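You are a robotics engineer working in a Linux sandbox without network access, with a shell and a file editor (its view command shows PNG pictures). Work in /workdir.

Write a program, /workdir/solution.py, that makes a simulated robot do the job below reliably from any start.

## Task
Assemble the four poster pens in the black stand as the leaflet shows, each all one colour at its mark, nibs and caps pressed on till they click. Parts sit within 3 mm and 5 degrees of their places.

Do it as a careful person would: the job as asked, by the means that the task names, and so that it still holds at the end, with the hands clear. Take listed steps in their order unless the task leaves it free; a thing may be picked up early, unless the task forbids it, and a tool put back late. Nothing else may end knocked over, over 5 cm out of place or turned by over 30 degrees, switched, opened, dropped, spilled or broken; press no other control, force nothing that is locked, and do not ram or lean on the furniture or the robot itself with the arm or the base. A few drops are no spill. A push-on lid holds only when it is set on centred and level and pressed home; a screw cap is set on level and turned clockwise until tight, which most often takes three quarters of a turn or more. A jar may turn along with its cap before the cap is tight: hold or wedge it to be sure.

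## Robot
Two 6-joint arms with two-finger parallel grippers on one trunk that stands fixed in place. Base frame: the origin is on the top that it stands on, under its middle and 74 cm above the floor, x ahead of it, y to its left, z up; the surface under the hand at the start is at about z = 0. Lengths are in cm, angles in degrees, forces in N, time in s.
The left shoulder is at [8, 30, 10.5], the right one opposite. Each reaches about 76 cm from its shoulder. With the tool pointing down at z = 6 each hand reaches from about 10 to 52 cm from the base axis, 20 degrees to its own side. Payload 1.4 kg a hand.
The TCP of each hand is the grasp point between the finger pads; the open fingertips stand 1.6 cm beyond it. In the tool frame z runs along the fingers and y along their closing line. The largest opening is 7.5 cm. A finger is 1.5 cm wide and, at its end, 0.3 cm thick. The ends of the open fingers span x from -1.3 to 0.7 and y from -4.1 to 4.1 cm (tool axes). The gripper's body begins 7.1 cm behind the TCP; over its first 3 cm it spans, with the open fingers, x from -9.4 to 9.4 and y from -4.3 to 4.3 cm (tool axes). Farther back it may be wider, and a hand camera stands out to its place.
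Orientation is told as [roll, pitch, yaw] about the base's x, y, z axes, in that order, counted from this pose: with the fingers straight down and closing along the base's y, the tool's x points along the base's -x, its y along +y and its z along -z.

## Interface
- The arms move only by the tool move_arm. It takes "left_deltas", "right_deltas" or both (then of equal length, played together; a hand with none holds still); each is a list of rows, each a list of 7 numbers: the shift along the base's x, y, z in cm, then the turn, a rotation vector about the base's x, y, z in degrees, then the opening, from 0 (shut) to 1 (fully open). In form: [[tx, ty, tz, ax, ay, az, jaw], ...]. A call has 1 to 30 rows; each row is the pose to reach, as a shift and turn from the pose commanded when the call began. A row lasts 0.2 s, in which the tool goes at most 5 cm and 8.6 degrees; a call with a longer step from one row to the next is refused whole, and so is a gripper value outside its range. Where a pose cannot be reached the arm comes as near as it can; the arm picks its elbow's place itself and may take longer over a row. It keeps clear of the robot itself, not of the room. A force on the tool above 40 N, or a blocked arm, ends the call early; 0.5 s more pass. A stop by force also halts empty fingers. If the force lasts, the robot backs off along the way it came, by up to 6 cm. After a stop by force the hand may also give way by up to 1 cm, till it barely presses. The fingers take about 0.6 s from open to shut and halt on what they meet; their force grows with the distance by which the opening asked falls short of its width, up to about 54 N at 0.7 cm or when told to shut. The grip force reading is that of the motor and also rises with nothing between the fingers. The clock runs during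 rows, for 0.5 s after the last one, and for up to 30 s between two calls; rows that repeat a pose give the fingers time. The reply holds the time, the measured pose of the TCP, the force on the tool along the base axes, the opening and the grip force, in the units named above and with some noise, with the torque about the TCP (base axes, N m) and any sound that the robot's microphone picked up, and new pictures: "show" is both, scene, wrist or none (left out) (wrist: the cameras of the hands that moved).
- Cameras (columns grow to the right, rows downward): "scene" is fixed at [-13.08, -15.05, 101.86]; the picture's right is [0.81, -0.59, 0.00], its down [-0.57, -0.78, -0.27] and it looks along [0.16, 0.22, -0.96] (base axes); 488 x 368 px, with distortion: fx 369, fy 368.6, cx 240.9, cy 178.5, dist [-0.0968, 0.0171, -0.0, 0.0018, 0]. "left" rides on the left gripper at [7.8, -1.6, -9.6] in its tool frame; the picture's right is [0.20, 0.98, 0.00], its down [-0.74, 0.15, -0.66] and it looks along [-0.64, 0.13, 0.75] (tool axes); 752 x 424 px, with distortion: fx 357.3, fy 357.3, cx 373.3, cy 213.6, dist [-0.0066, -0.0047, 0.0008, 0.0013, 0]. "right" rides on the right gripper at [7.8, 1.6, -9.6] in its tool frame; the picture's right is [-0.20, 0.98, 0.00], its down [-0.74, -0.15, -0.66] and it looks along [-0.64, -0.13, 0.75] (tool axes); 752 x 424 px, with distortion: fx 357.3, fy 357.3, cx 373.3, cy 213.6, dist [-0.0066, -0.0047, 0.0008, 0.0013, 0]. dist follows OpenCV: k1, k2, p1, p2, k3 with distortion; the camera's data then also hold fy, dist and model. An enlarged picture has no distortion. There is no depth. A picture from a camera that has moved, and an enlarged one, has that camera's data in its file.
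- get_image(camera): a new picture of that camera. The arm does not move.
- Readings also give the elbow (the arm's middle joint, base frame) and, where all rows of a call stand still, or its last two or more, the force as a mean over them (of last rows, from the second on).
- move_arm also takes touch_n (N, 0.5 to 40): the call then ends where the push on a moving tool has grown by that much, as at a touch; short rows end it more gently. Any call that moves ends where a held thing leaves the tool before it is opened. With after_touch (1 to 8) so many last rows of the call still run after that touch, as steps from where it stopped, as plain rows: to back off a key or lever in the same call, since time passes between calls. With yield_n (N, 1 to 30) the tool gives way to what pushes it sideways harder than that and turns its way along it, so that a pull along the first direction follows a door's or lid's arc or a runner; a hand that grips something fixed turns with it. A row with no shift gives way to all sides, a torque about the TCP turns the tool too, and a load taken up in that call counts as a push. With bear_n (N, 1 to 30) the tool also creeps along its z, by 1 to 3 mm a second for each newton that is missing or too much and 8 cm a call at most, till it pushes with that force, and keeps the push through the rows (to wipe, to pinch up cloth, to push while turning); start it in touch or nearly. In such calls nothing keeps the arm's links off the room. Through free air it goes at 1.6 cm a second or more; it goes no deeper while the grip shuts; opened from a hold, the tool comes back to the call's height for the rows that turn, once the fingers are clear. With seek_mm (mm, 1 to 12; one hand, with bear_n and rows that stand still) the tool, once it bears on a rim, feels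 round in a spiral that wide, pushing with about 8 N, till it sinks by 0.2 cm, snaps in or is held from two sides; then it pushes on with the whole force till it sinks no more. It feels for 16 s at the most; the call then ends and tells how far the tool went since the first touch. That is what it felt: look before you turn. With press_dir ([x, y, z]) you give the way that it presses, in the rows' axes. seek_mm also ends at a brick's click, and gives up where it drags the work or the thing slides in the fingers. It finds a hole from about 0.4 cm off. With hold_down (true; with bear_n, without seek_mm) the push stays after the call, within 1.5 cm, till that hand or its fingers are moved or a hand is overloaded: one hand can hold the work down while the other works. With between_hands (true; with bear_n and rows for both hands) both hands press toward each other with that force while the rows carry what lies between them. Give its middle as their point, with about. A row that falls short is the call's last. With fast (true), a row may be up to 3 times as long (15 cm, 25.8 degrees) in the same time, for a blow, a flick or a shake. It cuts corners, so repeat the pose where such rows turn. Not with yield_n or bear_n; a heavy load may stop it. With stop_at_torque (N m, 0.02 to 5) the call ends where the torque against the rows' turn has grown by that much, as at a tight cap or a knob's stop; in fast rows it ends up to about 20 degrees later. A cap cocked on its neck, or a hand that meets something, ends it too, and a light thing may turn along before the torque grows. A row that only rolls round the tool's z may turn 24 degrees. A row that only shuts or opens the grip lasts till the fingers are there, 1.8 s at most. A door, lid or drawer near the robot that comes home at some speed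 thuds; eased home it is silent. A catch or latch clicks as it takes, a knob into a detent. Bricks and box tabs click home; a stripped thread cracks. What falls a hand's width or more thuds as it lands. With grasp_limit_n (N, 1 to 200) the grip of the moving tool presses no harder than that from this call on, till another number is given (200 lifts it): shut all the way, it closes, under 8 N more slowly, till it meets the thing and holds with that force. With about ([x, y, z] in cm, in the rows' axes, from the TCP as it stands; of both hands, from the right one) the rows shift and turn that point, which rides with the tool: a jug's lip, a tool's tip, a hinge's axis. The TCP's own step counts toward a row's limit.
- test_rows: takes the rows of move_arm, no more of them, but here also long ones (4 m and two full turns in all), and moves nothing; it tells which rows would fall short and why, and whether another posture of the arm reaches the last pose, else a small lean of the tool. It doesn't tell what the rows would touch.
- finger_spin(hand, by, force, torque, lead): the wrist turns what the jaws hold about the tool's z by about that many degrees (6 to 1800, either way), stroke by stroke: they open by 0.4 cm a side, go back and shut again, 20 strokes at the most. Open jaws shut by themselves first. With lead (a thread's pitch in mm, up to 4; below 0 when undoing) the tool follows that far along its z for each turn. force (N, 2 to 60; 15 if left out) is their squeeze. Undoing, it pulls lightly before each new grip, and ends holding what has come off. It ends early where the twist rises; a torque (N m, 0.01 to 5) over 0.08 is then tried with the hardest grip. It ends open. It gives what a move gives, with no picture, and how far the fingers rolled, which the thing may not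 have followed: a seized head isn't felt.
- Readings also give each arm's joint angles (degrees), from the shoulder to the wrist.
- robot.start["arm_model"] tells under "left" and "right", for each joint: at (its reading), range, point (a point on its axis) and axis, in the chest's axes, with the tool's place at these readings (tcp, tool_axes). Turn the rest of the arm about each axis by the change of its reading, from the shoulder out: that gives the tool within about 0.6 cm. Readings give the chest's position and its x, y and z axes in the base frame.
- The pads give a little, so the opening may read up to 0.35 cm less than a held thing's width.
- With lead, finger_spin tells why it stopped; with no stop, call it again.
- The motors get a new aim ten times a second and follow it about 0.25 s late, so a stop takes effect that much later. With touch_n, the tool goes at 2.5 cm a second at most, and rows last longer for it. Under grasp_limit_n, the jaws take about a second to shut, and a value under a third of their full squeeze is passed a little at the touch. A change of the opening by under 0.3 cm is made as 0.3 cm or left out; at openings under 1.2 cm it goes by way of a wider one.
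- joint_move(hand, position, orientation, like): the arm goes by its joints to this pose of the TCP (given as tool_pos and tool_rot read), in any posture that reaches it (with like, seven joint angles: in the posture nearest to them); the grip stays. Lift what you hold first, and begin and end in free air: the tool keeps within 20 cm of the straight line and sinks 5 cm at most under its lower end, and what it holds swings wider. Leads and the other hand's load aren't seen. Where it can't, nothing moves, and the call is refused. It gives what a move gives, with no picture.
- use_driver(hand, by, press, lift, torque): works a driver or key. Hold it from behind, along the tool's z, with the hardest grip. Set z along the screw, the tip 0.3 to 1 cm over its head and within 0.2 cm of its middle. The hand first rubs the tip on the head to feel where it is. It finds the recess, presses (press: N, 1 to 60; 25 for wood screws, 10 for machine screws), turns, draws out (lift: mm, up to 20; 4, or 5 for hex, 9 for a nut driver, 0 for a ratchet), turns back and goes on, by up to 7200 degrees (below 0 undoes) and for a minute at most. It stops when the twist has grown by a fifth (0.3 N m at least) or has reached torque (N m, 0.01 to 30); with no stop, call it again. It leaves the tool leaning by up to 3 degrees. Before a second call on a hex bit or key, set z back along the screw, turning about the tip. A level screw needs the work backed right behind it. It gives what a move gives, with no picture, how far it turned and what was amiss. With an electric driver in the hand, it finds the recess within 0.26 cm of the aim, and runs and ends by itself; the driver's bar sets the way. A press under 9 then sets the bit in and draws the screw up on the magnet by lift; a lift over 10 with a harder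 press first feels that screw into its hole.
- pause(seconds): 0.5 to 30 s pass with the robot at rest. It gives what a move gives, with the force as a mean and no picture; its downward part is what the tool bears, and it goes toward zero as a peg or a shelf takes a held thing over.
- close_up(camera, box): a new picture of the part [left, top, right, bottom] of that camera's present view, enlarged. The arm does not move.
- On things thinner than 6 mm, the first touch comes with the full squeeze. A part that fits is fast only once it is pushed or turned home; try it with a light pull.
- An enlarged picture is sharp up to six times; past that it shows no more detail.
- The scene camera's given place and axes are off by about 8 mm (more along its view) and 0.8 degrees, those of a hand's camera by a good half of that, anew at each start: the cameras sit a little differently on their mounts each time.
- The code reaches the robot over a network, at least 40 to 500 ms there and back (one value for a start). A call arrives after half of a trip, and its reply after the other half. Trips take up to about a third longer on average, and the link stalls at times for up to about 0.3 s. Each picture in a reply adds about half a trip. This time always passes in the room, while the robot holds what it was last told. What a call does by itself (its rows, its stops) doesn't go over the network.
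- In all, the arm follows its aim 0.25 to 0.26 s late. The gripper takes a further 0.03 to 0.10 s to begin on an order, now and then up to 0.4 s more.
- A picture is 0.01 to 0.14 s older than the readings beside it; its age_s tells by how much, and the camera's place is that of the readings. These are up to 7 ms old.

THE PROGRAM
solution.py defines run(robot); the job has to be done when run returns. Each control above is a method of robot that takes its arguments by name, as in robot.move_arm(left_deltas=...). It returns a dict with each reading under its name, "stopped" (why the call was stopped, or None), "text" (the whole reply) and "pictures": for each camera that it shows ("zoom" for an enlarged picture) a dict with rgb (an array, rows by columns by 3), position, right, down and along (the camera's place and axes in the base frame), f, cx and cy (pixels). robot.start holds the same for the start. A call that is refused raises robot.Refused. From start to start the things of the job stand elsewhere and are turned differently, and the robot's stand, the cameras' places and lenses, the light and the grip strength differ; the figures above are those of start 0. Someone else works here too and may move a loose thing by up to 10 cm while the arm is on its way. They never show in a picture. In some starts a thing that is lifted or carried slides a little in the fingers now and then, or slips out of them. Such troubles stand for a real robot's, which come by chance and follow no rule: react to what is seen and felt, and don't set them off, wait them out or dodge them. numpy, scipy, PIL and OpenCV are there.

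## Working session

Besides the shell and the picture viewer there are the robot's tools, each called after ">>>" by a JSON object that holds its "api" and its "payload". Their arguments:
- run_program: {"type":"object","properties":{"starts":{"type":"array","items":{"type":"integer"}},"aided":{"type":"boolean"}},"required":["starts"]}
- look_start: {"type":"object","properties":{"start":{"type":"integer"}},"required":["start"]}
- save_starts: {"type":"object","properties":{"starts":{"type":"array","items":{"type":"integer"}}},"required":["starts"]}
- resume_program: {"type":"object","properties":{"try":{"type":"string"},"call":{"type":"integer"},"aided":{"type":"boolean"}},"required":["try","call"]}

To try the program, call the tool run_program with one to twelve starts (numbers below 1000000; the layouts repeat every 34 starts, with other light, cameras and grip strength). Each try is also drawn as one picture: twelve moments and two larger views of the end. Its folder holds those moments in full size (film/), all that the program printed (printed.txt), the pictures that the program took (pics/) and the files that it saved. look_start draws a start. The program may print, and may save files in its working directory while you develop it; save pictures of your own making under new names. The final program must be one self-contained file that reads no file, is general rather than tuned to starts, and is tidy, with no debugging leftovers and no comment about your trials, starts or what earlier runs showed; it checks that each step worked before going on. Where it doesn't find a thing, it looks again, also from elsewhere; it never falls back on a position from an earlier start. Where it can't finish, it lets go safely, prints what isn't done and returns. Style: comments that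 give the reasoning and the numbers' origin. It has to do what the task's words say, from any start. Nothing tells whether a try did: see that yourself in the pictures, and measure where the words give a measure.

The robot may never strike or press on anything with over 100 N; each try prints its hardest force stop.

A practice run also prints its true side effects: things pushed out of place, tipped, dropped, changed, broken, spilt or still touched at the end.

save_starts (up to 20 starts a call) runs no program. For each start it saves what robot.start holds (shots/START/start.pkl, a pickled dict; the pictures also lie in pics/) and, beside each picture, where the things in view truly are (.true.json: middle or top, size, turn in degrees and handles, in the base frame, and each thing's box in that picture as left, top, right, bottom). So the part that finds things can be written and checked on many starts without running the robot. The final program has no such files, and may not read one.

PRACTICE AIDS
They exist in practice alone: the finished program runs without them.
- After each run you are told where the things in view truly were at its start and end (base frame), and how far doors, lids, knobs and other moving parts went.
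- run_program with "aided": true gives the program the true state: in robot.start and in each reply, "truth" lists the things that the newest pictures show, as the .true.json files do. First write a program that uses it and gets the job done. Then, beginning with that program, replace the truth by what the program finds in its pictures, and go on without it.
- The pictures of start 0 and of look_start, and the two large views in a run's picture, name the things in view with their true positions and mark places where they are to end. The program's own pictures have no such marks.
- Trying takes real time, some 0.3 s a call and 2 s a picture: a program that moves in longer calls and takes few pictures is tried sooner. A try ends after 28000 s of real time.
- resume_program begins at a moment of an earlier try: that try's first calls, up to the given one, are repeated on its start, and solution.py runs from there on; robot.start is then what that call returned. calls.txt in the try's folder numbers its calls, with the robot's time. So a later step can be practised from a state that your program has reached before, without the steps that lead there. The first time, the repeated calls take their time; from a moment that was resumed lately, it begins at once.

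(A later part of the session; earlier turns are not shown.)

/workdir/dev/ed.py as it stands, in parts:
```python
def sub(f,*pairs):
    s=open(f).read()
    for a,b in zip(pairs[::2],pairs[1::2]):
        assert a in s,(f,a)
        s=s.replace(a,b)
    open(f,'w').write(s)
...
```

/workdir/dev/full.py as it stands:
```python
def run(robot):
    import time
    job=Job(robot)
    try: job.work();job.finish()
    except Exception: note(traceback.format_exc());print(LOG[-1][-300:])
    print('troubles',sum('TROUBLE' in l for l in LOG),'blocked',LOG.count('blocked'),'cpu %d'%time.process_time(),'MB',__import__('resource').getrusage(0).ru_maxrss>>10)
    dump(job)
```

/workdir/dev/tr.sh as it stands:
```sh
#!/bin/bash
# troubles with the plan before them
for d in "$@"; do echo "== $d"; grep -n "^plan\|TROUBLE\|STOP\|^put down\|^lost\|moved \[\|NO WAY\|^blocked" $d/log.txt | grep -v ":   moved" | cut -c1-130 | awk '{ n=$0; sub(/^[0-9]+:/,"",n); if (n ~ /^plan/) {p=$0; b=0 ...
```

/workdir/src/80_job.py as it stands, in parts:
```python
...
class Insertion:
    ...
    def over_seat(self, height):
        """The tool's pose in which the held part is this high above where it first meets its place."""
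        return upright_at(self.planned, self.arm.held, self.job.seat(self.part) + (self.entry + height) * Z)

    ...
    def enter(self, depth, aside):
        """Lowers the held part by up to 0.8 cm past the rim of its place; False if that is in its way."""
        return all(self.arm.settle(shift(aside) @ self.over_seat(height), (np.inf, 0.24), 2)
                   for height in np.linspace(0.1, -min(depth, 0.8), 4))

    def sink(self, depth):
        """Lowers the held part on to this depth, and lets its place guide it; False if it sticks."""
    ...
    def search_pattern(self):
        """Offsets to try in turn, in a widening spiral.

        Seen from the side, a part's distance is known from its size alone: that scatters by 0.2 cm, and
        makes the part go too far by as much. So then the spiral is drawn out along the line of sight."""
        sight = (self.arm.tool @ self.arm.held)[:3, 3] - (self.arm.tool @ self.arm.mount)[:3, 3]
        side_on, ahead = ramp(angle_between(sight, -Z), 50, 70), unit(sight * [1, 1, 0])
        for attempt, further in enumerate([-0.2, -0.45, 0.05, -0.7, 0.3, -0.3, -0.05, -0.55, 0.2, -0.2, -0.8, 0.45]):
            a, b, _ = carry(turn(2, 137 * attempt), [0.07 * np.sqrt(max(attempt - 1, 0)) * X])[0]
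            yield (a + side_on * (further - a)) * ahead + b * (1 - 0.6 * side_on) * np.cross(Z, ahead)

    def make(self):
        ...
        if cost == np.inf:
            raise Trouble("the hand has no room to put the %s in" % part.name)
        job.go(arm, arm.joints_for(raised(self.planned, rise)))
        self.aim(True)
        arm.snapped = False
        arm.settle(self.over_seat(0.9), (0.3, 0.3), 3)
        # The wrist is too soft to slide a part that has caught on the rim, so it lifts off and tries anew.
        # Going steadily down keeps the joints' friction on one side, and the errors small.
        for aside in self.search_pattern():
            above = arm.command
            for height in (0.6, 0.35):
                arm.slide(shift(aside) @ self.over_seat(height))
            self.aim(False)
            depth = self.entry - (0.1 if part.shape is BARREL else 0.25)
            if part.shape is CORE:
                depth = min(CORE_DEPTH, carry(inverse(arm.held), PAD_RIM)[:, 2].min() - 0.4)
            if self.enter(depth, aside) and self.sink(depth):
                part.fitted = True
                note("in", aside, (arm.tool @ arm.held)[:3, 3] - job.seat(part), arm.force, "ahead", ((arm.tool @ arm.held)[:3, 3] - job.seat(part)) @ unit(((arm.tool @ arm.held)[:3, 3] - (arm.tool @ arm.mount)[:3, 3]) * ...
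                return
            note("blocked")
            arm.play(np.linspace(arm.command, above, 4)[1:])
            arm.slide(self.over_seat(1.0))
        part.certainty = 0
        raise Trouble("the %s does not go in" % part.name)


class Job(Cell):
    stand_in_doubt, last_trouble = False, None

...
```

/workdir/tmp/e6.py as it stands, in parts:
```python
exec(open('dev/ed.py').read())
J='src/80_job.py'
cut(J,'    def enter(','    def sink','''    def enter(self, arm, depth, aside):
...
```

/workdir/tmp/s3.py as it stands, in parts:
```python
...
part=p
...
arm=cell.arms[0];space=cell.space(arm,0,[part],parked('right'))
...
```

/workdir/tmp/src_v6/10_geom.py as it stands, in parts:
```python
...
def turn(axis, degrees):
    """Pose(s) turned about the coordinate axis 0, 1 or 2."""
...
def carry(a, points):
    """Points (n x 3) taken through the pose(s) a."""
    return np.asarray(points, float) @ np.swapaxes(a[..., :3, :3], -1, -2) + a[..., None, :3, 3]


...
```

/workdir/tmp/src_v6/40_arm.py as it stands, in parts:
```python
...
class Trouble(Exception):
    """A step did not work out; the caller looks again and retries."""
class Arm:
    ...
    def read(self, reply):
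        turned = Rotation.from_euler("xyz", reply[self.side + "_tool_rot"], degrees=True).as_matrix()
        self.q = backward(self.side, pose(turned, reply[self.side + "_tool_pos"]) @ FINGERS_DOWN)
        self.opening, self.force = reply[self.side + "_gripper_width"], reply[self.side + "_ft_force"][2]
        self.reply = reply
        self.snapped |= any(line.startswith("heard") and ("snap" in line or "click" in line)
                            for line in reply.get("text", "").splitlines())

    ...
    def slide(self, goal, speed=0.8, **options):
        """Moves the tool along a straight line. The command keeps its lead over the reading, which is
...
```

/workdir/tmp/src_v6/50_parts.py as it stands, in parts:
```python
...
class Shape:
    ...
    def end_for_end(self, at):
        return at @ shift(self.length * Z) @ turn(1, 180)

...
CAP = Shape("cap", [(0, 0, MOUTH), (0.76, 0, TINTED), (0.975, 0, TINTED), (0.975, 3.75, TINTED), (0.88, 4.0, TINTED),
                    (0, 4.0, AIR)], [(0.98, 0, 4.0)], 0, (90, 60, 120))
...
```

```bash
cd /workdir && python3 - <<'E'
exec(open('dev/ed.py').read())
sub('src/80_job.py','''        for attempt, further in enumerate([-0.2, -0.45, 0.05, -0.7, 0.3, -0.3, -0.05, -0.55, 0.2, -0.2, -0.8, 0.45]):
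            a, b, _ = carry(turn(2, 137 * attempt), [0.07 * np.sqrt(max(attempt - 1, 0)) * X])[0]
''','''        step = self.job.random.choice([-137, 137])  # the golden angle spreads the tries evenly
        for attempt, further in enumerate([-0.2, -0.45, 0.05, -0.7, 0.3, -0.3, -0.05, -0.55, 0.2, -0.2, -0.8, 0.45]):
            a, b, _ = carry(turn(2, step * (attempt - 2)), [0.09 * np.sqrt(max(attempt - 1, 0)) * X])[0]
''','''        for aside in self.search_pattern():
            above = arm.command
''','''        ever_entered = False
        for attempt, aside in enumerate(self.search_pattern()):
            above = arm.command
''','''            if self.enter(depth, aside) and self.sink(depth):
''','''            entered = self.enter(depth, aside)
            if entered and self.sink(depth):
''','''            arm.slide(self.over_seat(1.0))
        part.certainty = 0
''','''            arm.slide(self.over_seat(1.0))
            ever_entered |= entered
            if part.shape is CAP and attempt == 5 and not ever_entered:  # its mouth could not miss the nib's tip
                arm.held, arm.interim, part.certainty = CAP.end_for_end(arm.held), True, 0.5
                raise Trouble("the %s is upside down" % part.name)
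        part.certainty = 0
''')
E
dev/mk.sh dev/full.py; cat src/10_geom.py src/20_space.py
```

```text
import contextlib
import dataclasses
import functools
import itertools

import cv2
import numpy as np
from scipy.optimize import least_squares
from scipy.spatial import KDTree
from scipy.spatial.transform import Rotation

# ------------------------------------------------------------------------------------------------
# Poses (4 x 4 matrices; cm and degrees throughout)
# ------------------------------------------------------------------------------------------------

X, Y, Z = np.eye(3)


def pose(rotation=np.eye(3), place=(0, 0, 0)):
    rotation, place = np.asarray(rotation, float), np.asarray(place, float)
    out = np.zeros(np.broadcast_shapes(rotation.shape[:-2], place.shape[:-1]) + (4, 4))
    out[..., :3, :3], out[..., :3, 3], out[..., 3, 3] = rotation, place, 1
    return out


def shift(place):
    return pose(place=place)


def turn(axis, degrees):
    """Pose(s) turned about the coordinate axis 0, 1 or 2."""
    angle = np.radians(degrees)
    out = np.zeros(np.shape(angle) + (4, 4)) + np.eye(4)
    i, j = (axis + 1) % 3, (axis + 2) % 3
    out[..., i, i] = out[..., j, j] = np.cos(angle)
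    out[..., j, i], out[..., i, j] = np.sin(angle), -np.sin(angle)
    return out


def inverse(a):
    return np.linalg.inv(a)


def carry(a, points):
    """Points (n x 3) taken through the pose(s) a."""
    return np.asarray(points, float) @ np.swapaxes(a[..., :3, :3], -1, -2) + a[..., None, :3, 3]


def twist(six):
    """The pose of a shift and a rotation vector."""
    six = np.asarray(six, float)
    return pose(Rotation.from_rotvec(six[..., 3:], degrees=True).as_matrix(), six[..., :3])


def untwist(a):
    return np.concatenate([a[..., :3, 3], Rotation.from_matrix(a[..., :3, :3]).as_rotvec(degrees=True)], -1)


def step_between(a, b):
    """Shift and turn, both in base axes, that lead from pose a to pose b."""
    return untwist(pose(b[..., :3, :3] @ np.swapaxes(a[..., :3, :3], -1, -2), b[..., :3, 3] - a[..., :3, 3]))


def stepped(a, six):
    """The pose a after such a shift and turn."""
    move = twist(six)
    return pose(move[..., :3, :3] @ a[..., :3, :3], a[..., :3, 3] + move[..., :3, 3])


def length(v):
    return np.linalg.norm(v, axis=-1)


def unit(v):
    return v / np.maximum(length(v), 1e-12)[..., None]


def angle_between(u, v):
    return np.degrees(np.arccos(np.clip((unit(u) * unit(v)).sum(-1), -1, 1)))


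def along(axis, place):
    """A pose at place whose z is the given axis and whose y is level."""
    axis = unit(np.asarray(axis, float))
    heading = np.degrees(np.arctan2(axis[..., 1], axis[..., 0]))
    return shift(place) @ turn(2, heading) @ turn(1, angle_between(axis, Z))


def grid(*axes):
    return np.stack(np.meshgrid(*axes, indexing="ij"), -1).reshape(-1, len(axes)).astype(float)


# ------------------------------------------------------------------------------------------------
# The arms' kinematics. Lengths and ranges are those of robot.start["arm_model"], with the joints
# counted alike for both arms: heading, shoulder, elbow, wrist pitch, wrist side tilt, roll.
# ------------------------------------------------------------------------------------------------

SIDES = {"left": 1, "right": -1}
FINGERS_DOWN = pose(np.diag([-1.0, 1.0, -1.0]))
UPPER_ARM, FOREARM, WRIST = 26.4, np.hypot(24.5, 6.0), 7.4
FOREARM_BEND = np.degrees(np.arctan2(6.0, 24.5))
WRIST_TO_TCP = np.array([4.4, 0, 16.63])
# The wrist's side tilt stays 10 degrees short of its range, where it is singular; the heading keeps
# the arms off what is behind the robot.
JOINT_RANGE = np.array([[-125, 125], [-60, 100], [25, 175], [-88, 88], [-78, 78], [-118, 118]], float)
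# Servo stiffness in N cm per degree: 80 and 10 N m/rad, measured by pressing on the table.
STIFFNESS = np.radians([8000, 8000, 8000, 1000, 1000, 1000])
# What the links bend beyond the reading, in degrees per N cm, measured with the hand cameras.
GIVE = np.array([3, 3, 3, 35, 40, 40]) * 1e-4


def links(side, q):
    """The frames after each of the six joints, and the tool's frame."""
    q = np.asarray(q, float)
    heading = shift([6, 30 * SIDES[side], 10.5]) @ turn(2, q[..., 0])
    shoulder = heading @ shift([2, 0, 0]) @ turn(1, q[..., 1])
    elbow = shoulder @ shift([0, 0, UPPER_ARM]) @ turn(1, q[..., 2] - FOREARM_BEND)
    pitch = elbow @ shift([0, 0, FOREARM]) @ turn(1, q[..., 3] + FOREARM_BEND - 180)
    tilt = pitch @ shift([0, 0, -WRIST]) @ turn(0, q[..., 4])
    roll = tilt @ turn(2, q[..., 5])
    return heading, shoulder, elbow, pitch, tilt, roll, roll @ FINGERS_DOWN @ shift(WRIST_TO_TCP)


def forward(side, q):
    return links(side, q)[-1]


def backward(side, tool):
    """Joint angles for the tool pose(s); NaN where it is out of reach."""
    wrist = tool[..., :3, 3] - tool[..., :3, :3] @ WRIST_TO_TCP - [6, 30 * SIDES[side], 10.5]
    heading = np.degrees(np.arctan2(wrist[..., 1], wrist[..., 0]))
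    m = turn(2, -heading) @ tool @ FINGERS_DOWN
    pitch = np.arctan2(m[..., 0, 2], m[..., 2, 2]) + np.pi
    out = np.hypot(wrist[..., 0], wrist[..., 1]) - 2 - WRIST * np.sin(pitch)
    up = wrist[..., 2] - WRIST * np.cos(pitch)
    cosine = (out**2 + up**2 - UPPER_ARM**2 - FOREARM**2) / (2 * UPPER_ARM * FOREARM)
    bend = np.arccos(np.where(abs(cosine) < 1, cosine, np.nan))
    shoulder = np.arctan2(out, up) - np.arctan2(FOREARM * np.sin(bend), UPPER_ARM + FOREARM * np.cos(bend))
    elbow = bend + np.radians(FOREARM_BEND)
    angles = [np.radians(heading), shoulder, elbow, pitch - shoulder - elbow,
              -np.arcsin(np.clip(m[..., 1, 2], -1, 1)), np.arctan2(m[..., 1, 0], m[..., 1, 1])]
    return np.degrees(np.stack(angles, -1))


def joint_room(q):
    """Degrees left to the nearest end of a joint's range, or till the wrist is 5 cm from the first
    joint's axis, where the arm is singular too (a degree of the shoulder moves it half a centimetre)."""
    out = 2 + np.sin(np.radians(np.cumsum(q[..., 1:4], -1) - [0, FOREARM_BEND, 0])) @ [UPPER_ARM, FOREARM, WRIST]
    return np.nan_to_num(np.minimum(np.minimum(q - JOINT_RANGE[:, 0], JOINT_RANGE[:, 1] - q).min(-1), 2 * (out - 5)), nan=-99)


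def torques(frames, point, force):
    """The joint torques (N cm) with which the arm exerts this force at this point."""
    return np.stack([(f[..., :3, axis] * np.cross(point - f[..., :3, 3], force)).sum(-1)
                     for f, axis in zip(frames, (2, 1, 1, 1, 0, 2))], -1)


def sag(q):
    """How far the joints give under the hand's weight (about 12 N, 6 cm past the wrist), unread."""
    frames = links("left", q)
    return -GIVE * torques(frames, carry(frames[5], [[0, 0, -6]])[..., 0, :], 12 * Z)


# ------------------------------------------------------------------------------------------------
# Clearance and path planning. The arm is a cloud of balls (x, y, z, radius); the room is boxes and
# rods with a signed distance. The hand's shape was measured in pictures of it from the side.
# ------------------------------------------------------------------------------------------------

FINGER_FRONT = 0.6  # tool x of the fingers' straight edge, on the camera's side
FINGER_Z = np.array([1.6, 1.45, 1.0, 0.0, -1.0, -1.5, -2.0, -3.0, -4.0, -5.0, -5.3, -6.2])
FINGER_BACK = np.array([-0.65, -0.8, -1.2, -2.05, -3.0, -3.45, -3.9, -4.95, -6.3, -8.7, -9.5, -9.5])
FINGER_THICK = np.array([0.2, 0.29, 0.38, 0.55, 0.72, 0.88, 1.09, 1.5, 1.91, 2.32, 2.45, 2.45])
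FINGERTIP, FULL_OPENING = np.array([0, 0, 1.6]), 7.5
HAND_TRAVEL = np.array([0.7, 0.7, 0.6, 0.45, 0.35, 0.22])  # the most, in cm for a degree of each joint


def finger_at(z):
    """Back edge and thickness of a finger at the tool's z."""
    return np.interp(-z, -FINGER_Z, FINGER_BACK), np.interp(-z, -FINGER_Z, FINGER_THICK)


def ball_chain(start, end, radius, count):
    return np.c_[np.linspace(start, end, count), np.full(count, radius)]


def hand_balls(side, opening):
    balls = []
    for z in (1.6, 1.0, 0.3, -0.5, -1.4, -2.3, -3.2, -4.2, -5.2, -6.2):
        back, thick = finger_at(z)
        across = np.linspace(back, FINGER_FRONT, int((FINGER_FRONT - back) / (0.9 if z > -2 else 1.6)) + 2)
        depths = (0, thick) if z > -4.5 else (thick,)
        balls += [(x, s * (opening / 2 + d), z, 0) for x in across for s in (-1, 1) for d in depths]
    rail = np.c_[grid([-8.3, -6.3, -4.4, -2.5, -0.8], [-3.3, -1.1, 1.1, 3.3], [-7.3]), np.full(20, 1.2)]
    camera = np.array([8.7, -1.8 * SIDES[side], -10.8])
    return np.vstack([balls, rail, ball_chain([-4.4, 0, -10], [-4.4, 0, -19], 3.1, 5),
                      ball_chain([-8, 0, -9.5], [-8, 0, -10], 2.0, 1),
                      ball_chain([-1, 0, -12.4], camera, 0.9, 7), ball_chain(camera, camera, 2.0, 1)])


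LINK_BALLS = {1: ball_chain([0, 0, 13], [0, 0, UPPER_ARM], 3.6, 5),
              2: np.vstack([ball_chain([-4, 0, 0], [0, 0, FOREARM], 3.6, 8), [[-1, 0, 0, 5.5]]]),
              3: np.array([[6.5, 0, -WRIST, 3.6], [3, 0, -3, 3.6]])}


def arm_balls(frames, hand):
    """Centres and radii of the hand's balls, and of the other links' balls."""
    centres = np.concatenate([carry(frames[k], balls[:, :3]) for k, balls in LINK_BALLS.items()], -2)
    return (carry(frames[-1], hand[:, :3]), hand[:, 3]), (centres, np.vstack(list(LINK_BALLS.values()))[:, 3])


class Box:
    colour = None

    def __init__(self, middle, size, margin=0.0):
        self.pose, self.into, self.half, self.margin = middle, inverse(middle), np.asarray(size) / 2, margin
        self.middle, self.span = middle[:3, 3], length(self.half) + margin

    def distance(self, points):
        out = abs(points @ self.into[:3, :3].T + self.into[:3, 3]) - self.half
        return length(np.maximum(out, 0)) + np.minimum(out.max(-1), 0) - self.margin


class Rod:
    """A cylinder with flat ends."""

    def __init__(self, start, end, radius, colour=None):
        start, end = np.asarray(start, float), np.asarray(end, float)
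        self.middle, self.axis, self.half = (start + end) / 2, unit(end - start), length(end - start) / 2
        self.radius, self.span, self.colour = radius, np.hypot(self.half, radius), colour

    def distance(self, points):
        offset = points - self.middle
        lengthwise = offset @ self.axis
        across = np.sqrt(np.maximum((offset**2).sum(-1) - lengthwise**2, 0)) - self.radius
        beyond = abs(lengthwise) - self.half
        return np.hypot(np.maximum(across, 0), np.maximum(beyond, 0)) + np.minimum(np.maximum(across, beyond), 0)


def capsule(start, end, radius):
    start, end = np.asarray(start, float), np.asarray(end, float)
    return Box(along(end - start, (start + end) / 2), (0, 0, length(end - start)), radius)


def robot_body():
    """The mast, which leans back, and the arms' feet."""
    solids = [Rod([0, 0, 0], [0, 0, 9], 5.0), Rod([0, 0, 8], [-22, 0, 85], 2.4)]
    for y in (30, -30):
        solids += [Box(shift([5.6, y, 0.2]), (8, 20.5, 0.6)), Rod([6, y, 0], [6, y, 14], 4.2)]
    return solids


def arm_solids(frames, radius):
    """An arm as rods, for the other one to keep off."""
    joints = [frames[k][:3, 3] for k in (1, 2, 3)] + [carry(frames[5], [[0, 0, 3]])[0]]
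    hand = Box(frames[6] @ shift([0.5, 0, -6]), (21, 9, 15))
    return [Rod(a - 3 * unit(b - a), b + 3 * unit(b - a), radius) for a, b in zip(joints, joints[1:])] + [hand]


# Where the robot refuses to go, judging by its readings (mapped with test_rows): round the mast and
# the feet, and round the upper arm in that one's frame.
BARRED = [Box(shift([-0.3, 0, 0]), (6, 6, 14), 2.6), capsule([0, 0, 8], [-22, 0, 85], 2.3)]
BARRED += [solid for y in (30, -30) for solid in (Box(shift([5.6, y, 0]), (6.2, 18.6, 10), 1.2), capsule([6, y, 0], [6, y, 11], 4.4))]
BARRED_ARM = [capsule([0, 0, -0.5], [0, 0, UPPER_ARM], 4.4), capsule([0, -3.7, 0], [0, 3.7, 0], 2.3)]


def least_gap(centres, radii, solids, room):
    """For each cloud of balls: its distance from the solids, where that is less than room."""
    centres, room = centres.astype(np.float32), room.copy()
    low, high = centres.min(1) - radii.max(), centres.max(1) + radii.max()
    for solid in solids:
        near = length(solid.middle - np.clip(solid.middle, low, high)) < solid.span + room
        if near.any():
            room[near] = np.minimum(room[near], (solid.distance(centres[near]) - radii).min(1))
    return room


class Space:
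    """Clearance of one arm, with a given opening and what it holds, among fixed solids."""

    FAR = 3.0  # more clearance than this is of no interest

    def __init__(self, arm, opening, solids, barred, loaded):
        self.arm, self.solids, self.barred, self.loaded = arm, solids, barred, loaded
        self.bare = hand_balls(arm.side, opening)
        self.hand = np.vstack([self.bare, arm.part.shape.balls(arm.held)]) if loaded else self.bare

    def gaps(self, q, fingertips=True):
        """For each posture: its distances from the things and from the barred room."""
        q = np.atleast_2d(q)
        room = np.full((len(q), 2), -9.0)
        valid = np.flatnonzero(self.arm.room(q) > 0)
        hand = self.hand if fingertips else self.hand[self.hand[:, 2] < -1.5]
        for first in range(0, len(valid), 200):
            chunk = valid[first:first + 200]
            room[chunk] = np.c_[self.from_things(q[chunk], hand), self.from_barred(q[chunk])]
        return room

    def clearance(self, q, fingertips=True):
        return self.gaps(q, fingertips).min(1)

    def from_things(self, q, hand):
        room = np.full(len(q), self.FAR)
        for centres, radii in arm_balls(self.arm.true_links(q), hand):
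            room = least_gap(centres, radii, self.solids, np.minimum(room, (centres[..., 2] - radii).min(1)))
        return room

    def from_barred(self, q):
        """The barred room has its own margin, so the distance from it counts double."""
        frames = links(self.arm.side, q)
        hand, arm = arm_balls(frames, self.bare)
        room = least_gap(carry(inverse(frames[1]), hand[0]), hand[1], BARRED_ARM, np.full(len(q), self.FAR / 2))
        room = least_gap(*hand, BARRED + self.barred, least_gap(*arm, BARRED[:2] + self.barred, room))
        for refused in self.arm.refused:
            room = np.minimum(room, length((q - refused) * HAND_TRAVEL) - 1.5)
        return 2 * room

    def sweep(self, a, b):
        """Joint poses from a to b, about a centimetre of the hand's travel apart."""
        travel = length((b - a) * HAND_TRAVEL)
        return np.linspace(a, b, int(travel) + 2)

    def path(self, start, goal, random):
        """Way points from start to goal by two random trees, or None."""
        ends = np.array([start, goal])
        end_room = self.gaps(ends)

        def free(a, b):
            # 1.5 cm covers the arm's lag at speed; near a tight end, that end's clearance has to do.
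            q = self.sweep(a, b)
            apart = abs(q[:, None] - ends).max(-1, keepdims=True)
            need = np.minimum(1.5, (end_room - 0.1 + 0.08 * np.maximum(apart - 2, 0)).min(1))
            return all((self.gaps(q[k::4]) >= need[k::4]).all() for k in range(min(4, len(q))))

        def branch(tree, k):
            return [] if k < 0 else branch(tree, tree[k][1]) + [tree[k][0]]

        way = [start, goal] if free(start, goal) else None
        trees = [[(start, -1)], [(goal, -1)]]
        for count in range(0 if way else 500):
            mine, other = trees[count % 2], trees[1 - count % 2]
            # Most ways lead over the things, so the samples lean towards a raised, bent-back arm.
            aim = ends[count % 2] + random.uniform(0, 1) * (ends[1 - count % 2] - ends[count % 2])
            aim = aim + ([0, -6, -14, -14, 0, 0] + random.normal(size=6) * 12) * random.uniform(0.3, 1.5 + count / 100)
            aim = np.clip(aim, JOINT_RANGE[:, 0] + 2, JOINT_RANGE[:, 1] - 2)
            k = int(np.argmin([length(node - aim) for node, _ in mine]))
            aim = mine[k][0] + (aim - mine[k][0]) * min(1, random.uniform(10, 60) / length(aim - mine[k][0]))
            if not free(mine[k][0], aim):
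                continue
            mine.append((aim, k))
            j = int(np.argmin([length(node - aim) for node, _ in other]))
            if free(aim, other[j][0]):
                way = branch(mine, len(mine) - 1) + branch(other, j)[::-1]
                way = way[::-1] if count % 2 else way
                break
        k = 0
        while way and k < len(way) - 2:
            if free(way[k], way[k + 2]):
                del way[k + 1]
            else:
                k += 1
        return self.lowered(way, free) if way and self.loaded else way

    def lowered(self, way, free):
        """The way pulled taut and down: the lower a part is when it drops, the less far it bounces."""
        way = np.vstack([self.sweep(a, b)[:-1:8] for a, b in zip(way, way[1:])] + way[-1:])
        level = self.arm.true_tool(way[[0, -1]])[:, 2, 3].max()

        def worth(three):
            return -length(np.diff(three, axis=0) * HAND_TRAVEL).sum() - 0.5 * max(self.arm.true_tool(three[1])[2, 3], level)

        for _, k in itertools.product(range(6), range(1, len(way) - 1)):
            taut = (way[k - 1] + way[k + 1]) / 2
            sunk = [self.arm.joints_for(shift(-3 * Z) @ self.arm.true_tool(q)) for q in (taut, way[k])]
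            for new in (sunk[0], taut, sunk[1]):
                if worth([way[k - 1], new, way[k + 1]]) > worth(way[k - 1:k + 2]) + 0.1 and free(way[k - 1], new) and free(new, way[k + 1]):
                    way[k] = new
                    break
        return list(way)
```

>>> {"api": "run_program", "payload": {"starts": [68,69,71,73,76,113,83,87]}}

```text
start 68: the program ran to its end; ended at 1283 s after 816 calls; force stops 0; side effects: none; picture: runs/035_start68/film.png
truly, at the start (base frame, cm): iron pen stand middle [18.3, 9.3, 1.9], turned 6.0 degrees; red pen barrel middle [22.2, 33.9, 5.2], turned -84.0 degrees; red ink core middle [16.5, 38.3, 4.6], turned -84.0 degrees; yellow pen barrel middle [21.1, 43.8, 5.2], turned -84.0 degrees; green pen barrel middle [22.8, 28.9, 5.2], turned -84.0 degrees; green ink core middle [15.9, 43.2, 4.6], turned -84.0 degrees; blue pen barrel middle [21.6, 38.8, 5.2], turned -84.0 degrees; blue ink core middle [17.0, 33.3, 4.6], turned -84.0 degrees; red pen nib middle [13.6, -22.1, 0.7], turned -17.0 degrees; yellow pen nib middle [16.4, -9.0, 2.7], turned -90.0 degrees; yellow pen cap middle [21.6, -14.0, 3.4], turned -90.0 degrees; green pen nib middle [12.6, -3.4, 0.7], turned 5.0 degrees; green pen cap middle [21.6, -19.0, 3.4], turned -90.0 degrees; blue pen nib middle [16.4, -14.0, 2.7], turned -90.0 degrees; blue pen cap middle [21.6, -9.0, 3.4], turned -90.0 degrees; pen set leaflet middle [42.5, 17.4, 13.3], turned -85.0 degrees
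truly, at the end (base frame, cm): iron pen stand middle [18.3, 9.3, 1.9], turned 6.0 degrees; red pen barrel middle [10.8, 8.9, 5.6], turned -171.0 degrees; yellow pen barrel middle [15.7, 9.5, 5.6], turned -152.0 degrees; green pen barrel middle [20.7, 10.0, 5.6], turned -159.0 degrees; blue pen barrel middle [25.7, 10.4, 5.6], turned -106.0 degrees; red pen nib middle [10.8, 8.9, 11.5], turned -96.0 degrees; red pen cap middle [10.8, 8.9, 12.5], turned -143.0 degrees; yellow pen nib middle [15.7, 9.5, 11.5], turned -154.0 degrees; yellow pen cap middle [15.7, 9.5, 12.5], turned -22.0 degrees; green pen nib middle [20.7, 10.0, 11.5], turned 74.0 degrees; green pen cap middle [20.7, 10.0, 12.5], turned 14.0 degrees; blue pen nib middle [25.7, 10.4, 11.5], turned -27.0 degrees; blue pen cap middle [25.7, 10.4, 12.5], turned -105.0 degrees; barrel rack middle [19.2, 36.1, 1.2], turned -83.0 degrees
All four pens are assembled.
troubles 0 blocked 3 cpu 263 MB 352

start 69: the program ran to its end; ended at 1433 s after 845 calls; force stops 0; side effects: none; picture: runs/035_start69/film.png
truly, at the start (base frame, cm): iron pen stand middle [21.7, 10.8, 1.9], turned -40.0 degrees; red pen barrel middle [21.6, 33.0, 5.2], turned -90.0 degrees; red ink core middle [16.4, 38.0, 4.6], turned -90.0 degrees; yellow pen barrel middle [21.6, 43.0, 5.2], turned -90.0 degrees; yellow ink core middle [16.4, 28.0, 4.6], turned -90.0 degrees; green pen barrel middle [21.6, 28.0, 5.2], turned -90.0 degrees; blue pen barrel middle [21.6, 38.0, 5.2], turned -90.0 degrees; blue ink core middle [16.4, 33.0, 4.6], turned -90.0 degrees; red pen nib middle [19.1, -24.0, 0.7], turned -43.0 degrees; red pen cap middle [22.8, -3.8, 3.4], turned -91.0 degrees; yellow pen nib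 middle [17.4, -8.7, 2.7], turned -91.0 degrees; yellow pen cap middle [22.5, -13.8, 3.4], turned -91.0 degrees; green pen nib middle [13.5, -2.9, 0.7], turned 67.0 degrees; green pen cap middle [31.8, -20.4, 1.0], turned 1.0 degrees; blue pen nib middle [12.0, -14.9, 0.7], turned -140.0 degrees; blue pen cap middle [24.0, -9.6, 2.4], turned 122.0 degrees
truly, at the end (base frame, cm): iron pen stand middle [21.7, 10.8, 1.9], turned -40.0 degrees; red pen barrel middle [16.2, 16.0, 5.6], turned -177.0 degrees; yellow pen barrel middle [20.0, 12.8, 5.6], turned -121.0 degrees; green pen barrel middle [23.8, 9.5, 5.6], turned -129.0 degrees; blue pen barrel middle [27.7, 6.3, 5.6], turned -168.0 degrees; red pen cap middle [16.2, 16.0, 12.5], turned -148.0 degrees; yellow pen cap middle [20.0, 12.8, 12.5], turned -13.0 degrees; green pen cap middle [23.8, 9.5, 12.5], turned -34.0 degrees; blue pen nib middle [27.7, 6.3, 11.5], turned -103.0 degrees; blue pen cap middle [27.7, 6.3, 12.5], turned -131.0 degrees; barrel rack middle [19.0, 35.5, 1.2], turned -90.0 degrees
All four pens are assembled.
troubles 0 blocked 0 cpu 236 MB 352

start 71: the program ran to its end; ended at 1740 s after 1133 calls; force stops 0; side effects: none; picture: runs/035_start71/film.png
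truly, at the start (base frame, cm): iron pen stand middle [19.9, 14.6, 1.9], turned -177.0 degrees; red pen barrel middle [21.6, 43.0, 5.2], turned -90.0 degrees; red ink core middle [16.4, 48.0, 4.6], turned -90.0 degrees; yellow pen barrel middle [21.6, 53.0, 5.2], turned -90.0 degrees; yellow ink core middle [16.4, 38.0, 4.6], turned -90.0 degrees; green pen barrel middle [21.6, 38.0, 5.2], turned -90.0 degrees; green ink core middle [16.4, 53.0, 4.6], turned -90.0 degrees; blue pen barrel middle [21.6, 48.0, 5.2], turned -90.0 degrees; blue ink core middle [16.4, 43.0, 4.6], turned -90.0 degrees; red pen nib middle [15.3, -12.2, 0.7], turned -121.0 degrees; red pen cap middle [19.6, 10.0, 1.0], turned 91.0 degrees; yellow pen nib middle [16.4, 1.0, 2.7], turned -90.0 degrees; yellow pen cap middle [21.6, -4.0, 3.4], turned -90.0 degrees; green pen nib middle [11.9, 7.3, 0.7], turned -45.0 degrees; blue pen nib middle [12.7, -5.2, 0.7], turned -137.0 degrees; blue pen cap middle [21.6, 1.0, 3.4], turned -90.0 degrees
truly, at the end (base frame, cm): iron pen stand middle [19.9, 14.6, 1.9], turned -177.0 degrees; red pen barrel middle [27.4, 14.6, 5.6], turned -115.0 degrees; yellow pen barrel middle [22.4, 14.3, 5.6], turned -150.0 degrees; green pen barrel middle [17.5, 14.1, 5.6], turned -160.0 degrees; blue pen barrel middle [12.4, 13.8, 5.6], turned -178.0 degrees; red pen nib middle [27.4, 14.6, 11.5], turned -115.0 degrees; red pen cap middle [27.4, 14.6, 12.5], turned 53.0 degrees; yellow pen nib middle [22.4, 14.3, 11.5], turned -141.0 degrees; yellow pen cap middle [22.4, 14.3, 12.5], turned -127.0 degrees; green pen nib middle [17.5, 14.1, 11.5], turned 87.0 degrees; green pen cap middle [17.5, 14.1, 12.5], turned -113.0 degrees; blue pen cap middle [12.4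, 13.8, 12.5], turned -152.0 degrees; barrel rack middle [19.0, 45.5, 1.2], turned -90.0 degrees
All four pens are assembled.
troubles 1 blocked 23 cpu 362 MB 351

start 73: the program ran to its end; ended at 1574 s after 886 calls; force stops 0; side effects: none; picture: runs/035_start73/film.png
truly, at the start (base frame, cm): iron pen stand middle [17.9, 23.0, 1.9], turned -105.0 degrees; red pen barrel middle [21.6, 43.0, 5.2], turned -90.0 degrees; red ink core middle [16.4, 48.0, 4.6], turned -90.0 degrees; yellow pen barrel middle [21.6, 53.0, 5.2], turned -90.0 degrees; yellow ink core middle [16.4, 38.0, 4.6], turned -90.0 degrees; green pen barrel middle [21.6, 38.0, 5.2], turned -90.0 degrees; green ink core middle [16.4, 53.0, 4.6], turned -90.0 degrees; blue pen barrel middle [21.6, 48.0, 5.2], turned -90.0 degrees; blue ink core middle [16.4, 43.0, 4.6], turned -90.0 degrees; red pen nib middle [11.6, -10.5, 0.7], turned 160.0 degrees; red pen cap middle [21.6, 6.0, 3.4], turned -90.0 degrees; yellow pen nib middle [16.4, 1.0, 2.7], turned -90.0 degrees; yellow pen cap middle [29.4, -6.4, 1.0], turned 166.0 degrees; green pen nib middle [16.4, 6.0, 2.7], turned -90.0 degrees; green pen cap middle [18.9, -13.7, 1.0], turned -96.0 degrees; blue pen nib middle [12.9, -3.8, 0.7], turned 135.0 degrees
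truly, at the end (base frame, cm): iron pen stand middle [17.9, 23.0, 1.9], turned -105.0 degrees; red pen barrel middle [20.3, 30.1, 5.6], turned -78.0 degrees; yellow pen barrel middle [18.9, 25.3, 5.6], turned -87.0 degrees; green pen barrel middle [17.7, 20.5, 5.6], turned -110.0 degrees; blue pen barrel middle [16.3, 15.7, 5.6], turned -116.0 degrees; red pen nib middle [20.3, 30.1, 11.5], turned -52.0 degrees; red pen cap middle [20.3, 30.1, 12.5], turned -61.0 degrees; yellow pen nib middle [18.9, 25.3, 11.5], turned -103.0 degrees; yellow pen cap middle [18.9, 25.3, 12.5], turned 126.0 degrees; green pen nib middle [17.7, 20.5, 11.5], turned 43.0 degrees; green pen cap middle [17.7, 20.5, 12.5], turned -112.0 degrees; blue pen nib middle [16.3, 15.7, 11.5], turned 148.0 degrees; blue pen cap middle [16.3, 15.7, 12.5], turned -130.0 degrees; barrel rack middle [18.9, 45.5, 1.2], turned -90.0 degrees
All four pens are assembled.
troubles 2 blocked 1 cpu 288 MB 367

start 76: the program ran to its end; ended at 1889 s after 858 calls; force stops 0; side effects: none; picture: runs/035_start76/film.png
truly, at the start (base frame, cm): iron pen stand middle [21.4, 13.2, 1.9], turned -43.0 degrees; red pen barrel middle [22.1, 33.4, 5.2], turned -87.0 degrees; red ink core middle [16.6, 38.1, 4.6], turned -87.0 degrees; yellow pen barrel middle [21.5, 43.4, 5.2], turned -87.0 degrees; yellow ink core middle [17.2, 28.1, 4.6], turned -87.0 degrees; green pen barrel middle [22.4, 28.4, 5.2], turned -87.0 degrees; green ink core middle [16.3, 43.1, 4.6], turned -87.0 degrees; blue pen barrel middle [21.8, 38.4, 5.2], turned -87.0 degrees; blue ink core middle [16.9, 33.1, 4.6], turned -87.0 degrees; red pen cap middle [20.3, 3.3, 1.0], turned -64.0 degrees; yellow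 pen nib middle [13.1, -8.6, 0.7], turned 139.0 degrees; yellow pen cap middle [21.6, -14.0, 3.4], turned -90.0 degrees; green pen nib middle [13.3, -2.5, 0.7], turned -69.0 degrees; green pen cap middle [20.6, -24.6, 1.0], turned -123.0 degrees; blue pen nib middle [16.4, -14.0, 2.7], turned -90.0 degrees; blue pen cap middle [21.6, -9.0, 3.4], turned -90.0 degrees
truly, at the end (base frame, cm): iron pen stand middle [21.4, 13.2, 1.9], turned -43.0 degrees; green pen barrel middle [23.5, 11.8, 5.6], turned -126.0 degrees; blue pen barrel middle [27.2, 8.4, 5.6], turned -112.0 degrees; yellow pen cap middle [19.9, 15.2, 12.5], turned 5.0 degrees; green pen nib middle [23.5, 11.8, 11.5], turned -142.0 degrees; green pen cap middle [23.5, 11.8, 12.5], turned 136.0 degrees; blue pen nib middle [27.2, 8.4, 11.5], turned -33.0 degrees; blue pen cap middle [27.2, 8.4, 12.5], turned -131.0 degrees; barrel rack middle [19.4, 35.8, 1.2], turned -87.0 degrees
All four pens are assembled.
troubles 8 blocked 1 cpu 343 MB 367

start 113: the program ran to its end; ended at 1715 s after 914 calls; force stops 0; side effects: none; picture: runs/035_start113/film.png
truly, at the start (base frame, cm): iron pen stand middle [18.2, 14.4, 1.9], turned 10.0 degrees; red pen barrel middle [21.6, 33.0, 5.2], turned -90.0 degrees; red ink core middle [16.4, 38.0, 4.6], turned -90.0 degrees; yellow pen barrel middle [21.6, 43.0, 5.2], turned -90.0 degrees; yellow ink core middle [16.4, 28.0, 4.6], turned -90.0 degrees; green pen barrel middle [21.6, 28.0, 5.2], turned -90.0 degrees; blue pen barrel middle [21.6, 38.0, 5.2], turned -90.0 degrees; blue ink core middle [16.4, 33.0, 4.6], turned -90.0 degrees; red pen nib middle [16.9, -22.0, 0.7], turned -37.0 degrees; red pen cap middle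 [21.8, -3.9, 3.4], turned -88.0 degrees; yellow pen nib middle [16.7, -9.1, 2.7], turned -88.0 degrees; yellow pen cap middle [30.1, -11.0, 1.0], turned -168.0 degrees; green pen nib middle [10.9, -4.5, 0.7], turned 166.0 degrees; green pen cap middle [17.7, -27.7, 1.0], turned -137.0 degrees; blue pen nib middle [16.9, -14.1, 2.7], turned -88.0 degrees; blue pen cap middle [21.9, -8.9, 3.4], turned -88.0 degrees
truly, at the end (base frame, cm): iron pen stand middle [18.2, 14.4, 1.9], turned 10.0 degrees; red pen barrel middle [10.7, 13.5, 5.6], turned 179.0 degrees; yellow pen barrel middle [15.6, 14.3, 5.6], turned 178.0 degrees; green pen barrel middle [20.6, 15.2, 5.6], turned 178.0 degrees; blue pen barrel middle [25.5, 16.1, 5.6], turned -145.0 degrees; red pen cap middle [10.7, 13.5, 12.5], turned -122.0 degrees; yellow pen nib middle [15.6, 14.3, 11.5], turned -130.0 degrees; yellow pen cap middle [15.6, 14.3, 12.5], turned -18.0 degrees; green pen nib middle [20.6, 15.2, 11.5], turned -88.0 degrees; green pen cap middle [20.6, 15.2, 12.5], turned -128.0 degrees; blue pen nib middle [25.5, 16.1, 11.5], turned -2.0 degrees; blue pen cap middle [25.5, 16.1, 12.5], turned -120.0 degrees; barrel rack middle [19.0, 35.5, 1.2], turned -90.0 degrees
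All four pens are assembled.
troubles 6 blocked 1 cpu 334 MB 353

start 83: the program ran to its end; ended at 2051 s after 1143 calls; force stops 0; side effects: none; picture: runs/035_start83/film.png
truly, at the start (base frame, cm): iron pen stand middle [17.1, 17.4, 1.9], turned -167.0 degrees; red ink core middle [16.3, 38.0, 4.6], turned -88.0 degrees; yellow pen barrel middle [21.3, 43.2, 5.2], turned -88.0 degrees; green pen barrel middle [21.9, 28.2, 5.2], turned -88.0 degrees; green ink core middle [16.1, 43.0, 4.6], turned -88.0 degrees; blue pen barrel middle [21.5, 38.2, 5.2], turned -88.0 degrees; red pen nib middle [11.9, -18.4, 0.7], turned 178.0 degrees; red pen cap middle [23.0, 1.8, 1.0], turned 52.0 degrees; yellow pen nib middle [11.1, -7.6, 0.7], turned -154.0 degrees; yellow pen cap middle [21.6, -14.0, 3.4], turned -90.0 degrees; green pen nib middle [16.4, -4.0, 2.7], turned -90.0 degrees; green pen cap middle [25.4, -21.4, 1.0], turned -10.0 degrees; blue pen nib middle [12.3, -14.9, 0.7], turned -61.0 degrees; blue pen cap middle [27.0, -13.0, 1.0], turned 141.0 degrees; barrel rack middle [19.0, 35.6, 1.2], turned -88.0 degrees; teal t-shirt middle [43.3, -48.0, 3.0], its own corners (two of the hem, then the upper outer ends) [[35.6, -45.9, 0.2], [42.2, -50.9, 0.5], [42.1, -56.6, 0.1], [37.8, -39.1, 0.1]], the middle of its top edge [53.2, -50.5, 0.9], 18% lying open
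truly, at the end (base frame, cm): iron pen stand middle [17.1, 17.4, 1.9], turned -167.0 degrees; red pen barrel middle [24.5, 18.7, 5.6], turned -154.0 degrees; yellow pen barrel middle [19.6, 17.5, 5.6], turned 149.0 degrees; green pen barrel middle [14.8, 16.5, 5.6], turned -157.0 degrees; blue pen barrel middle [9.9, 15.3, 5.6], turned -143.0 degrees; red pen nib middle [24.5, 18.7, 11.5], turned -108.0 degrees; red pen cap middle [24.5, 18.7, 12.5], turned 148.0 degrees; yellow pen nib middle [19.6, 17.5, 11.5], turned -103.0 degrees; yellow pen cap middle [19.6, 17.5, 12.5], turned 14.0 degrees; green pen nib middle [14.8, 16.5, 11.5], turned -145.0 degrees; green pen cap middle [14.8, 16.5, 12.5], turned -21.0 degrees; blue pen nib middle [9.9, 15.3, 11.5], turned -143.0 degrees; blue pen cap middle [9.9, 15.3, 12.5], turned 114.0 degrees; barrel rack middle [19.0, 35.6, 1.2], turned -88.0 degrees
All four pens are assembled.
troubles 10 blocked 12 cpu 420 MB 366

start 87: the program ran to its end; ended at 1592 s after 985 calls; force stops 0; side effects: none; picture: runs/035_start87/film.png
truly, at the start (base frame, cm): iron pen stand middle [21.3, 13.0, 1.9], turned 26.0 degrees; red pen barrel middle [21.6, 33.0, 5.2], turned -90.0 degrees; red ink core middle [16.4, 38.0, 4.6], turned -90.0 degrees; yellow pen barrel middle [21.6, 43.0, 5.2], turned -90.0 degrees; yellow ink core middle [16.4, 28.0, 4.6], turned -90.0 degrees; green pen barrel middle [21.6, 28.0, 5.2], turned -90.0 degrees; green ink core middle [16.4, 43.0, 4.6], turned -90.0 degrees; blue pen barrel middle [21.6, 38.0, 5.2], turned -90.0 degrees; blue ink core middle [16.4, 33.0, 4.6], turned -90.0 degrees; red pen nib middle [16.4, -19.0, 2.7], turned -90.0 degrees; red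 pen cap middle [28.1, -3.1, 1.0], turned -17.0 degrees; yellow pen nib middle [16.4, -9.0, 2.7], turned -90.0 degrees; green pen nib middle [11.4, -5.1, 0.7], turned -126.0 degrees; green pen cap middle [20.0, -20.3, 2.4], turned -156.0 degrees; blue pen nib middle [10.8, -15.2, 0.7], turned -159.0 degrees; blue pen cap middle [20.5, -7.7, 2.4], turned 83.0 degrees
truly, at the end (base frame, cm): iron pen stand middle [21.3, 13.0, 1.9], turned 26.0 degrees; red pen barrel middle [14.4, 10.0, 5.6], turned -174.0 degrees; yellow pen barrel middle [18.9, 12.2, 5.6], turned -164.0 degrees; green pen barrel middle [23.4, 14.4, 5.6], turned -161.0 degrees; blue pen barrel middle [27.9, 16.6, 5.6], turned -134.0 degrees; red pen nib middle [14.4, 10.0, 11.5], turned -54.0 degrees; red pen cap middle [14.4, 10.0, 12.5], turned 164.0 degrees; yellow pen nib middle [18.9, 12.2, 11.5], turned -55.0 degrees; yellow pen cap middle [18.9, 12.2, 12.5], turned 137.0 degrees; green pen nib middle [23.4, 14.4, 11.5], turned -49.0 degrees; green pen cap middle [23.4, 14.4, 12.5], turned -87.0 degrees; blue pen nib middle [27.9, 16.6, 11.5], turned -96.0 degrees; blue pen cap middle [27.9, 16.6, 12.5], turned 119.0 degrees; barrel rack middle [19.0, 35.7, 1.2], turned -90.0 degrees
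All four pens are assembled.
troubles 2 blocked 12 cpu 334 MB 353
```

```bash
cd /workdir; dev/tr.sh runs/035_start* | cut -c1-140 | head -120
```

```text
== runs/035_start113
389:plan red nib rough left lean -90 open 5.41 cost 7.06 7.06
390:TROUBLE there is no grip for the red nib 
405:plan green nib  right lean 85 open 2.66 cost 4.41 5.89
406:put down green nib [ 28.51 -28.72   1.06] [-0.49 -0.86 -0.16] 7.1 0.6
463:plan shove red nib right 4.61
465:TROUBLE there is no grip for the red nib 
489:plan red nib rough left lean -80 open 1.66 cost 10.36 10.36
494:TROUBLE the fingers missed the red nib 
501:plan shove red nib right 2.21
503:TROUBLE there is no grip for the red nib 
522:plan shove red nib right 2.78
524:TROUBLE there is no grip for the red nib 
552:plan red nib  right lean 79 open 2.66 cost 3.99 5.17
553:put down red nib [ 28.51 -28.72   1.06] [-0.49 -0.86 -0.16] 6.6 0.6
681:plan yellow cap  right lean 73 open 3.25 cost 3.66 5.37
682:NO WAY right [-92.22 -22.01  85.33  71.59   0.28   0.08] [  19.05   -3.51  131.73   39.75   16.7  -100.39] [[-0.21  0.01 -0.98
686:TROUBLE the right arm found no free way 
== runs/035_start68
350:plan blue nib  left lean 19 open 2.66 cost 3.06 3.07 [0.8  0.   3.01] BLOCKED3
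464:plan green nib  left lean 67 open 2.66 cost 4.33 5.75
465:put down green nib [20.47 34.43  3.46] [-0.49  0.86 -0.16] 7.31 0.6
631:plan red cap  left lean 61 open 3.25 cost 2.67 3.78
632:put down red cap [18.46 34.45  3.38] [0.5  0.87 0.  ] 5.36 0.6
== runs/035_start69
419:plan green nib  None None
420:put down green nib [19.01 37.69  3.46] [-0.   -0.99 -0.16] 7.97 0.6
480:plan blue nib  right lean 79 open 2.66 cost 3.99 5.09
481:put down blue nib [ 21.5  -28.14   1.06] [-0.   -0.99 -0.16] 6.56 0.6
== runs/035_start71
135:plan red barrel  left lean 13 open 3.10 cost 0.67 0.67 [1.02 0.   8.4 ] BLOCKED3
445:plan red nib  right lean 85 open 2.66 cost 4.03 6.08
446:put down red nib [ 22.51 -22.1    1.06] [-0.49  0.86 -0.16] 7.56 0.6
452:plan red nib  right lean 79 open 2.66 cost 4.34 6.38 [2.03 0.   1.57] BLOCKED3
537:plan green nib  right lean 85 open 2.06 cost 8.51 10.27
542:TROUBLE the fingers missed the green nib 
557:plan blue nib  right lean 79 open 2.66 cost 3.99 5.25
558:put down blue nib [ 21.5  -18.32   1.06] [-0.   -0.99 -0.16] 6.95 0.6
626:plan green nib  left lean -65 open 2.66 cost 6.15 7.57
627:put down green nib [20.7  45.57  3.46] [-0.99  0.   -0.16] 7.7 0.6
633:plan green nib  left lean 61 open 2.66 cost 5.19 6.44 [1.83 0.   2.27] BLOCKED3
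809:plan red cap  right lean 73 open 3.25 cost 2.39 4.12
810:put down red cap [ 20.5  -18.62   0.98] [ 0.5  -0.87  0.  ] 5.48 0.6
873:plan green cap  right lean 79 open 3.25 cost 2.96 4.24
874:put down green cap [ 29.   -12.35   0.98] [-0. -1.  0.] 5.87 0.6
== runs/035_start73
430:plan red nib  right lean 79 open 2.66 cost 3.99 8.44
431:put down red nib [ 14.49 -18.97   1.06] [ 0.49 -0.86 -0.16] 9.78 0.6
486:plan blue nib  None None
487:TROUBLE the blue nib needs another grip 
494:plan shove blue nib left 3.83
496:TROUBLE there is no grip for the blue nib 
527:plan blue nib  None None
528:put down blue nib [20.76 44.35  3.46] [-0.86  0.49 -0.16] 8.64 0.6
656:plan yellow cap  left lean 19 open 3.25 cost 0.33 3.67
657:put down yellow cap [19.01 45.37  2.4 ] [0. 0. 1.] 5.3 0.6
== runs/035_start76
381:plan red nib  right lean 85 open 2.06 cost 7.90 9.50
382:put down red nib [ 27.5  -28.52   1.06] [-0.   -0.99 -0.16] 7.44 0.6
452:plan yellow nib  left lean -65 open 2.66 cost 6.89 10.77
453:put down yellow nib [19.24 37.86  3.46] [-0.   -0.99 -0.16] 9.93 0.6
488:plan yellow nib  left lean 19 open 2.66 cost 2.03 2.03
489:NO WAY left [-106.8    -0.39  135.34   82.18   48.82  -46.38] [-46.12 -21.02 110.9   73.57   4.16  15.42] [[-0.52 -0.01  0.86 
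493:TROUBLE the left arm found no free way 
496:plan green nib rough right lean -90 open 3.10 cost 0.21 0.51
497:NO WAY left [-106.58   -1.18  133.73   85.14   48.91  -46.37] [ 92. -22.  85.  72.   0.   0.]
501:TROUBLE the left arm found no free way 
502:plan yellow nib  left lean 19 open 2.66 cost 2.15 2.15
503:NO WAY left [-106.58   -1.18  133.73   85.14   48.91  -46.37] [-42.46 -20.35 110.48  75.02 -11.31 -30.85] [[-0.52 -0.01  0.86 
507:TROUBLE the left arm found no free way 
509:plan green nib rough left lean 100 open 3.10 cost 0.98 0.98
510:NO WAY left [-106.58   -1.18  133.73   85.14   48.91  -46.37] [-75.14  21.68  95.75  64.56  -1.55   5.67] [[-0.52 -0.01  0.86 
514:TROUBLE the left arm found no free way 
515:plan yellow nib  left lean 13 open 2.66 cost 2.61 2.61
516:NO WAY left [-106.58   -1.18  133.73   85.14   48.91  -46.37] [-43.44 -14.41 105.82  83.5    9.75  57.96] [[-0.52 -0.01  0.86 
520:TROUBLE the left arm found no free way 
522:plan green nib rough right lean -110 open 3.10 cost 1.54 1.84
523:NO WAY left [-106.58   -1.18  133.73   85.14   48.91  -46.37] [ 92. -22.  85.  72.   0.   0.]
527:TROUBLE the left arm found no free way 
528:plan yellow nib  left lean 13 open 2.66 cost 3.06 3.06
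529:NO WAY left [-106.58   -1.18  133.73   85.14   48.91  -46.37] [-45.73 -14.46 105.84  83.27 -12.57 -58.42] [[-0.52 -0.01  0.86 
533:TROUBLE the left arm found no free way 
535:plan green nib rough left lean 120 open 3.10 cost 2.09 2.09
536:NO WAY left [-106.58   -1.18  133.73   85.14   48.91  -46.37] [-76.38   4.   117.14  40.83   1.12   6.68] [[-0.52 -0.01  0.86 
540:TROUBLE the left arm found no free way 
575:plan green nib  right lean 79 open 2.66 cost 3.99 5.16
576:put down green nib [ 28.51 -28.79   1.06] [-0.49 -0.86 -0.16] 7.26 0.6
702:plan red cap  left lean 25 open 3.25 cost 0.54 1.73
703:put down red cap [19.24 35.83  2.4 ] [0. 0. 1.] 3.44 0.6
== runs/035_start83
182:plan yellow barrel  left lean 13 open 3.10 cost 0.24 0.61
186:TROUBLE the yellow barrel is not where it was 
279:plan red core  left lean 25 open 2.46 cost 1.90 1.93 [ 1.46 -0.    5.73] BLOCKED3
325:plan yellow core  left lean 19 open 2.46 cost 3.29 4.33 [ 1.47 -0.    7.15] BLOCKED3
325:plan yellow core  left lean 19 open 2.46 cost 3.29 4.33
362:TROUBLE the left arm cannot reach 
364:TROUBLE the hand has no room to put the yellow core in 
365:TROUBLE there is no room to put the yellow core down 
366:TROUBLE there is no room to put the yellow core down 
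367:TROUBLE there is no room to put the yellow core down 
431:plan yellow core  None None
432:TROUBLE the yellow core needs another grip 
439:plan yellow core rough None None
440:TROUBLE the yellow core needs another grip 
448:plan shove yellow core right 3.79
450:TROUBLE there is no grip for the yellow core 
466:plan shove yellow core right 1.81
468:TROUBLE there is no grip for the yellow core 
496:plan yellow core  left lean 67 open 2.46 cost 6.45 8.24
497:put down yellow core [20.86 32.33  2.98] [-0.5   0.87  0.  ] 7.52 0.6
503:plan yellow core  left lean 55 open 2.46 cost 4.28 5.72 [2.8  0.   3.34] BLOCKED3
666:plan yellow nib  None None
667:put down yellow nib [ 21.5  -32.47   1.06] [ 0.    0.99 -0.16] 7.2 0.6
730:plan blue nib  right lean 85 open 2.06 cost 7.87 9.26
731:put down blue nib [ 21.5  -32.47   1.06] [ 0.    0.99 -0.16] 6.8 0.6
== runs/035_start87
613:plan yellow cap  right lean -41 open 3.25 cost 4.05 6.52 [-1.06 -0.    2.17] BLOCKED3
613:plan yellow cap  right lean -41 open 3.25 cost 4.05 6.52
674:TROUBLE the yellow cap is upside down 
677:plan yellow cap  left lean 61 open 3.25 cost 2.22 3.41
```

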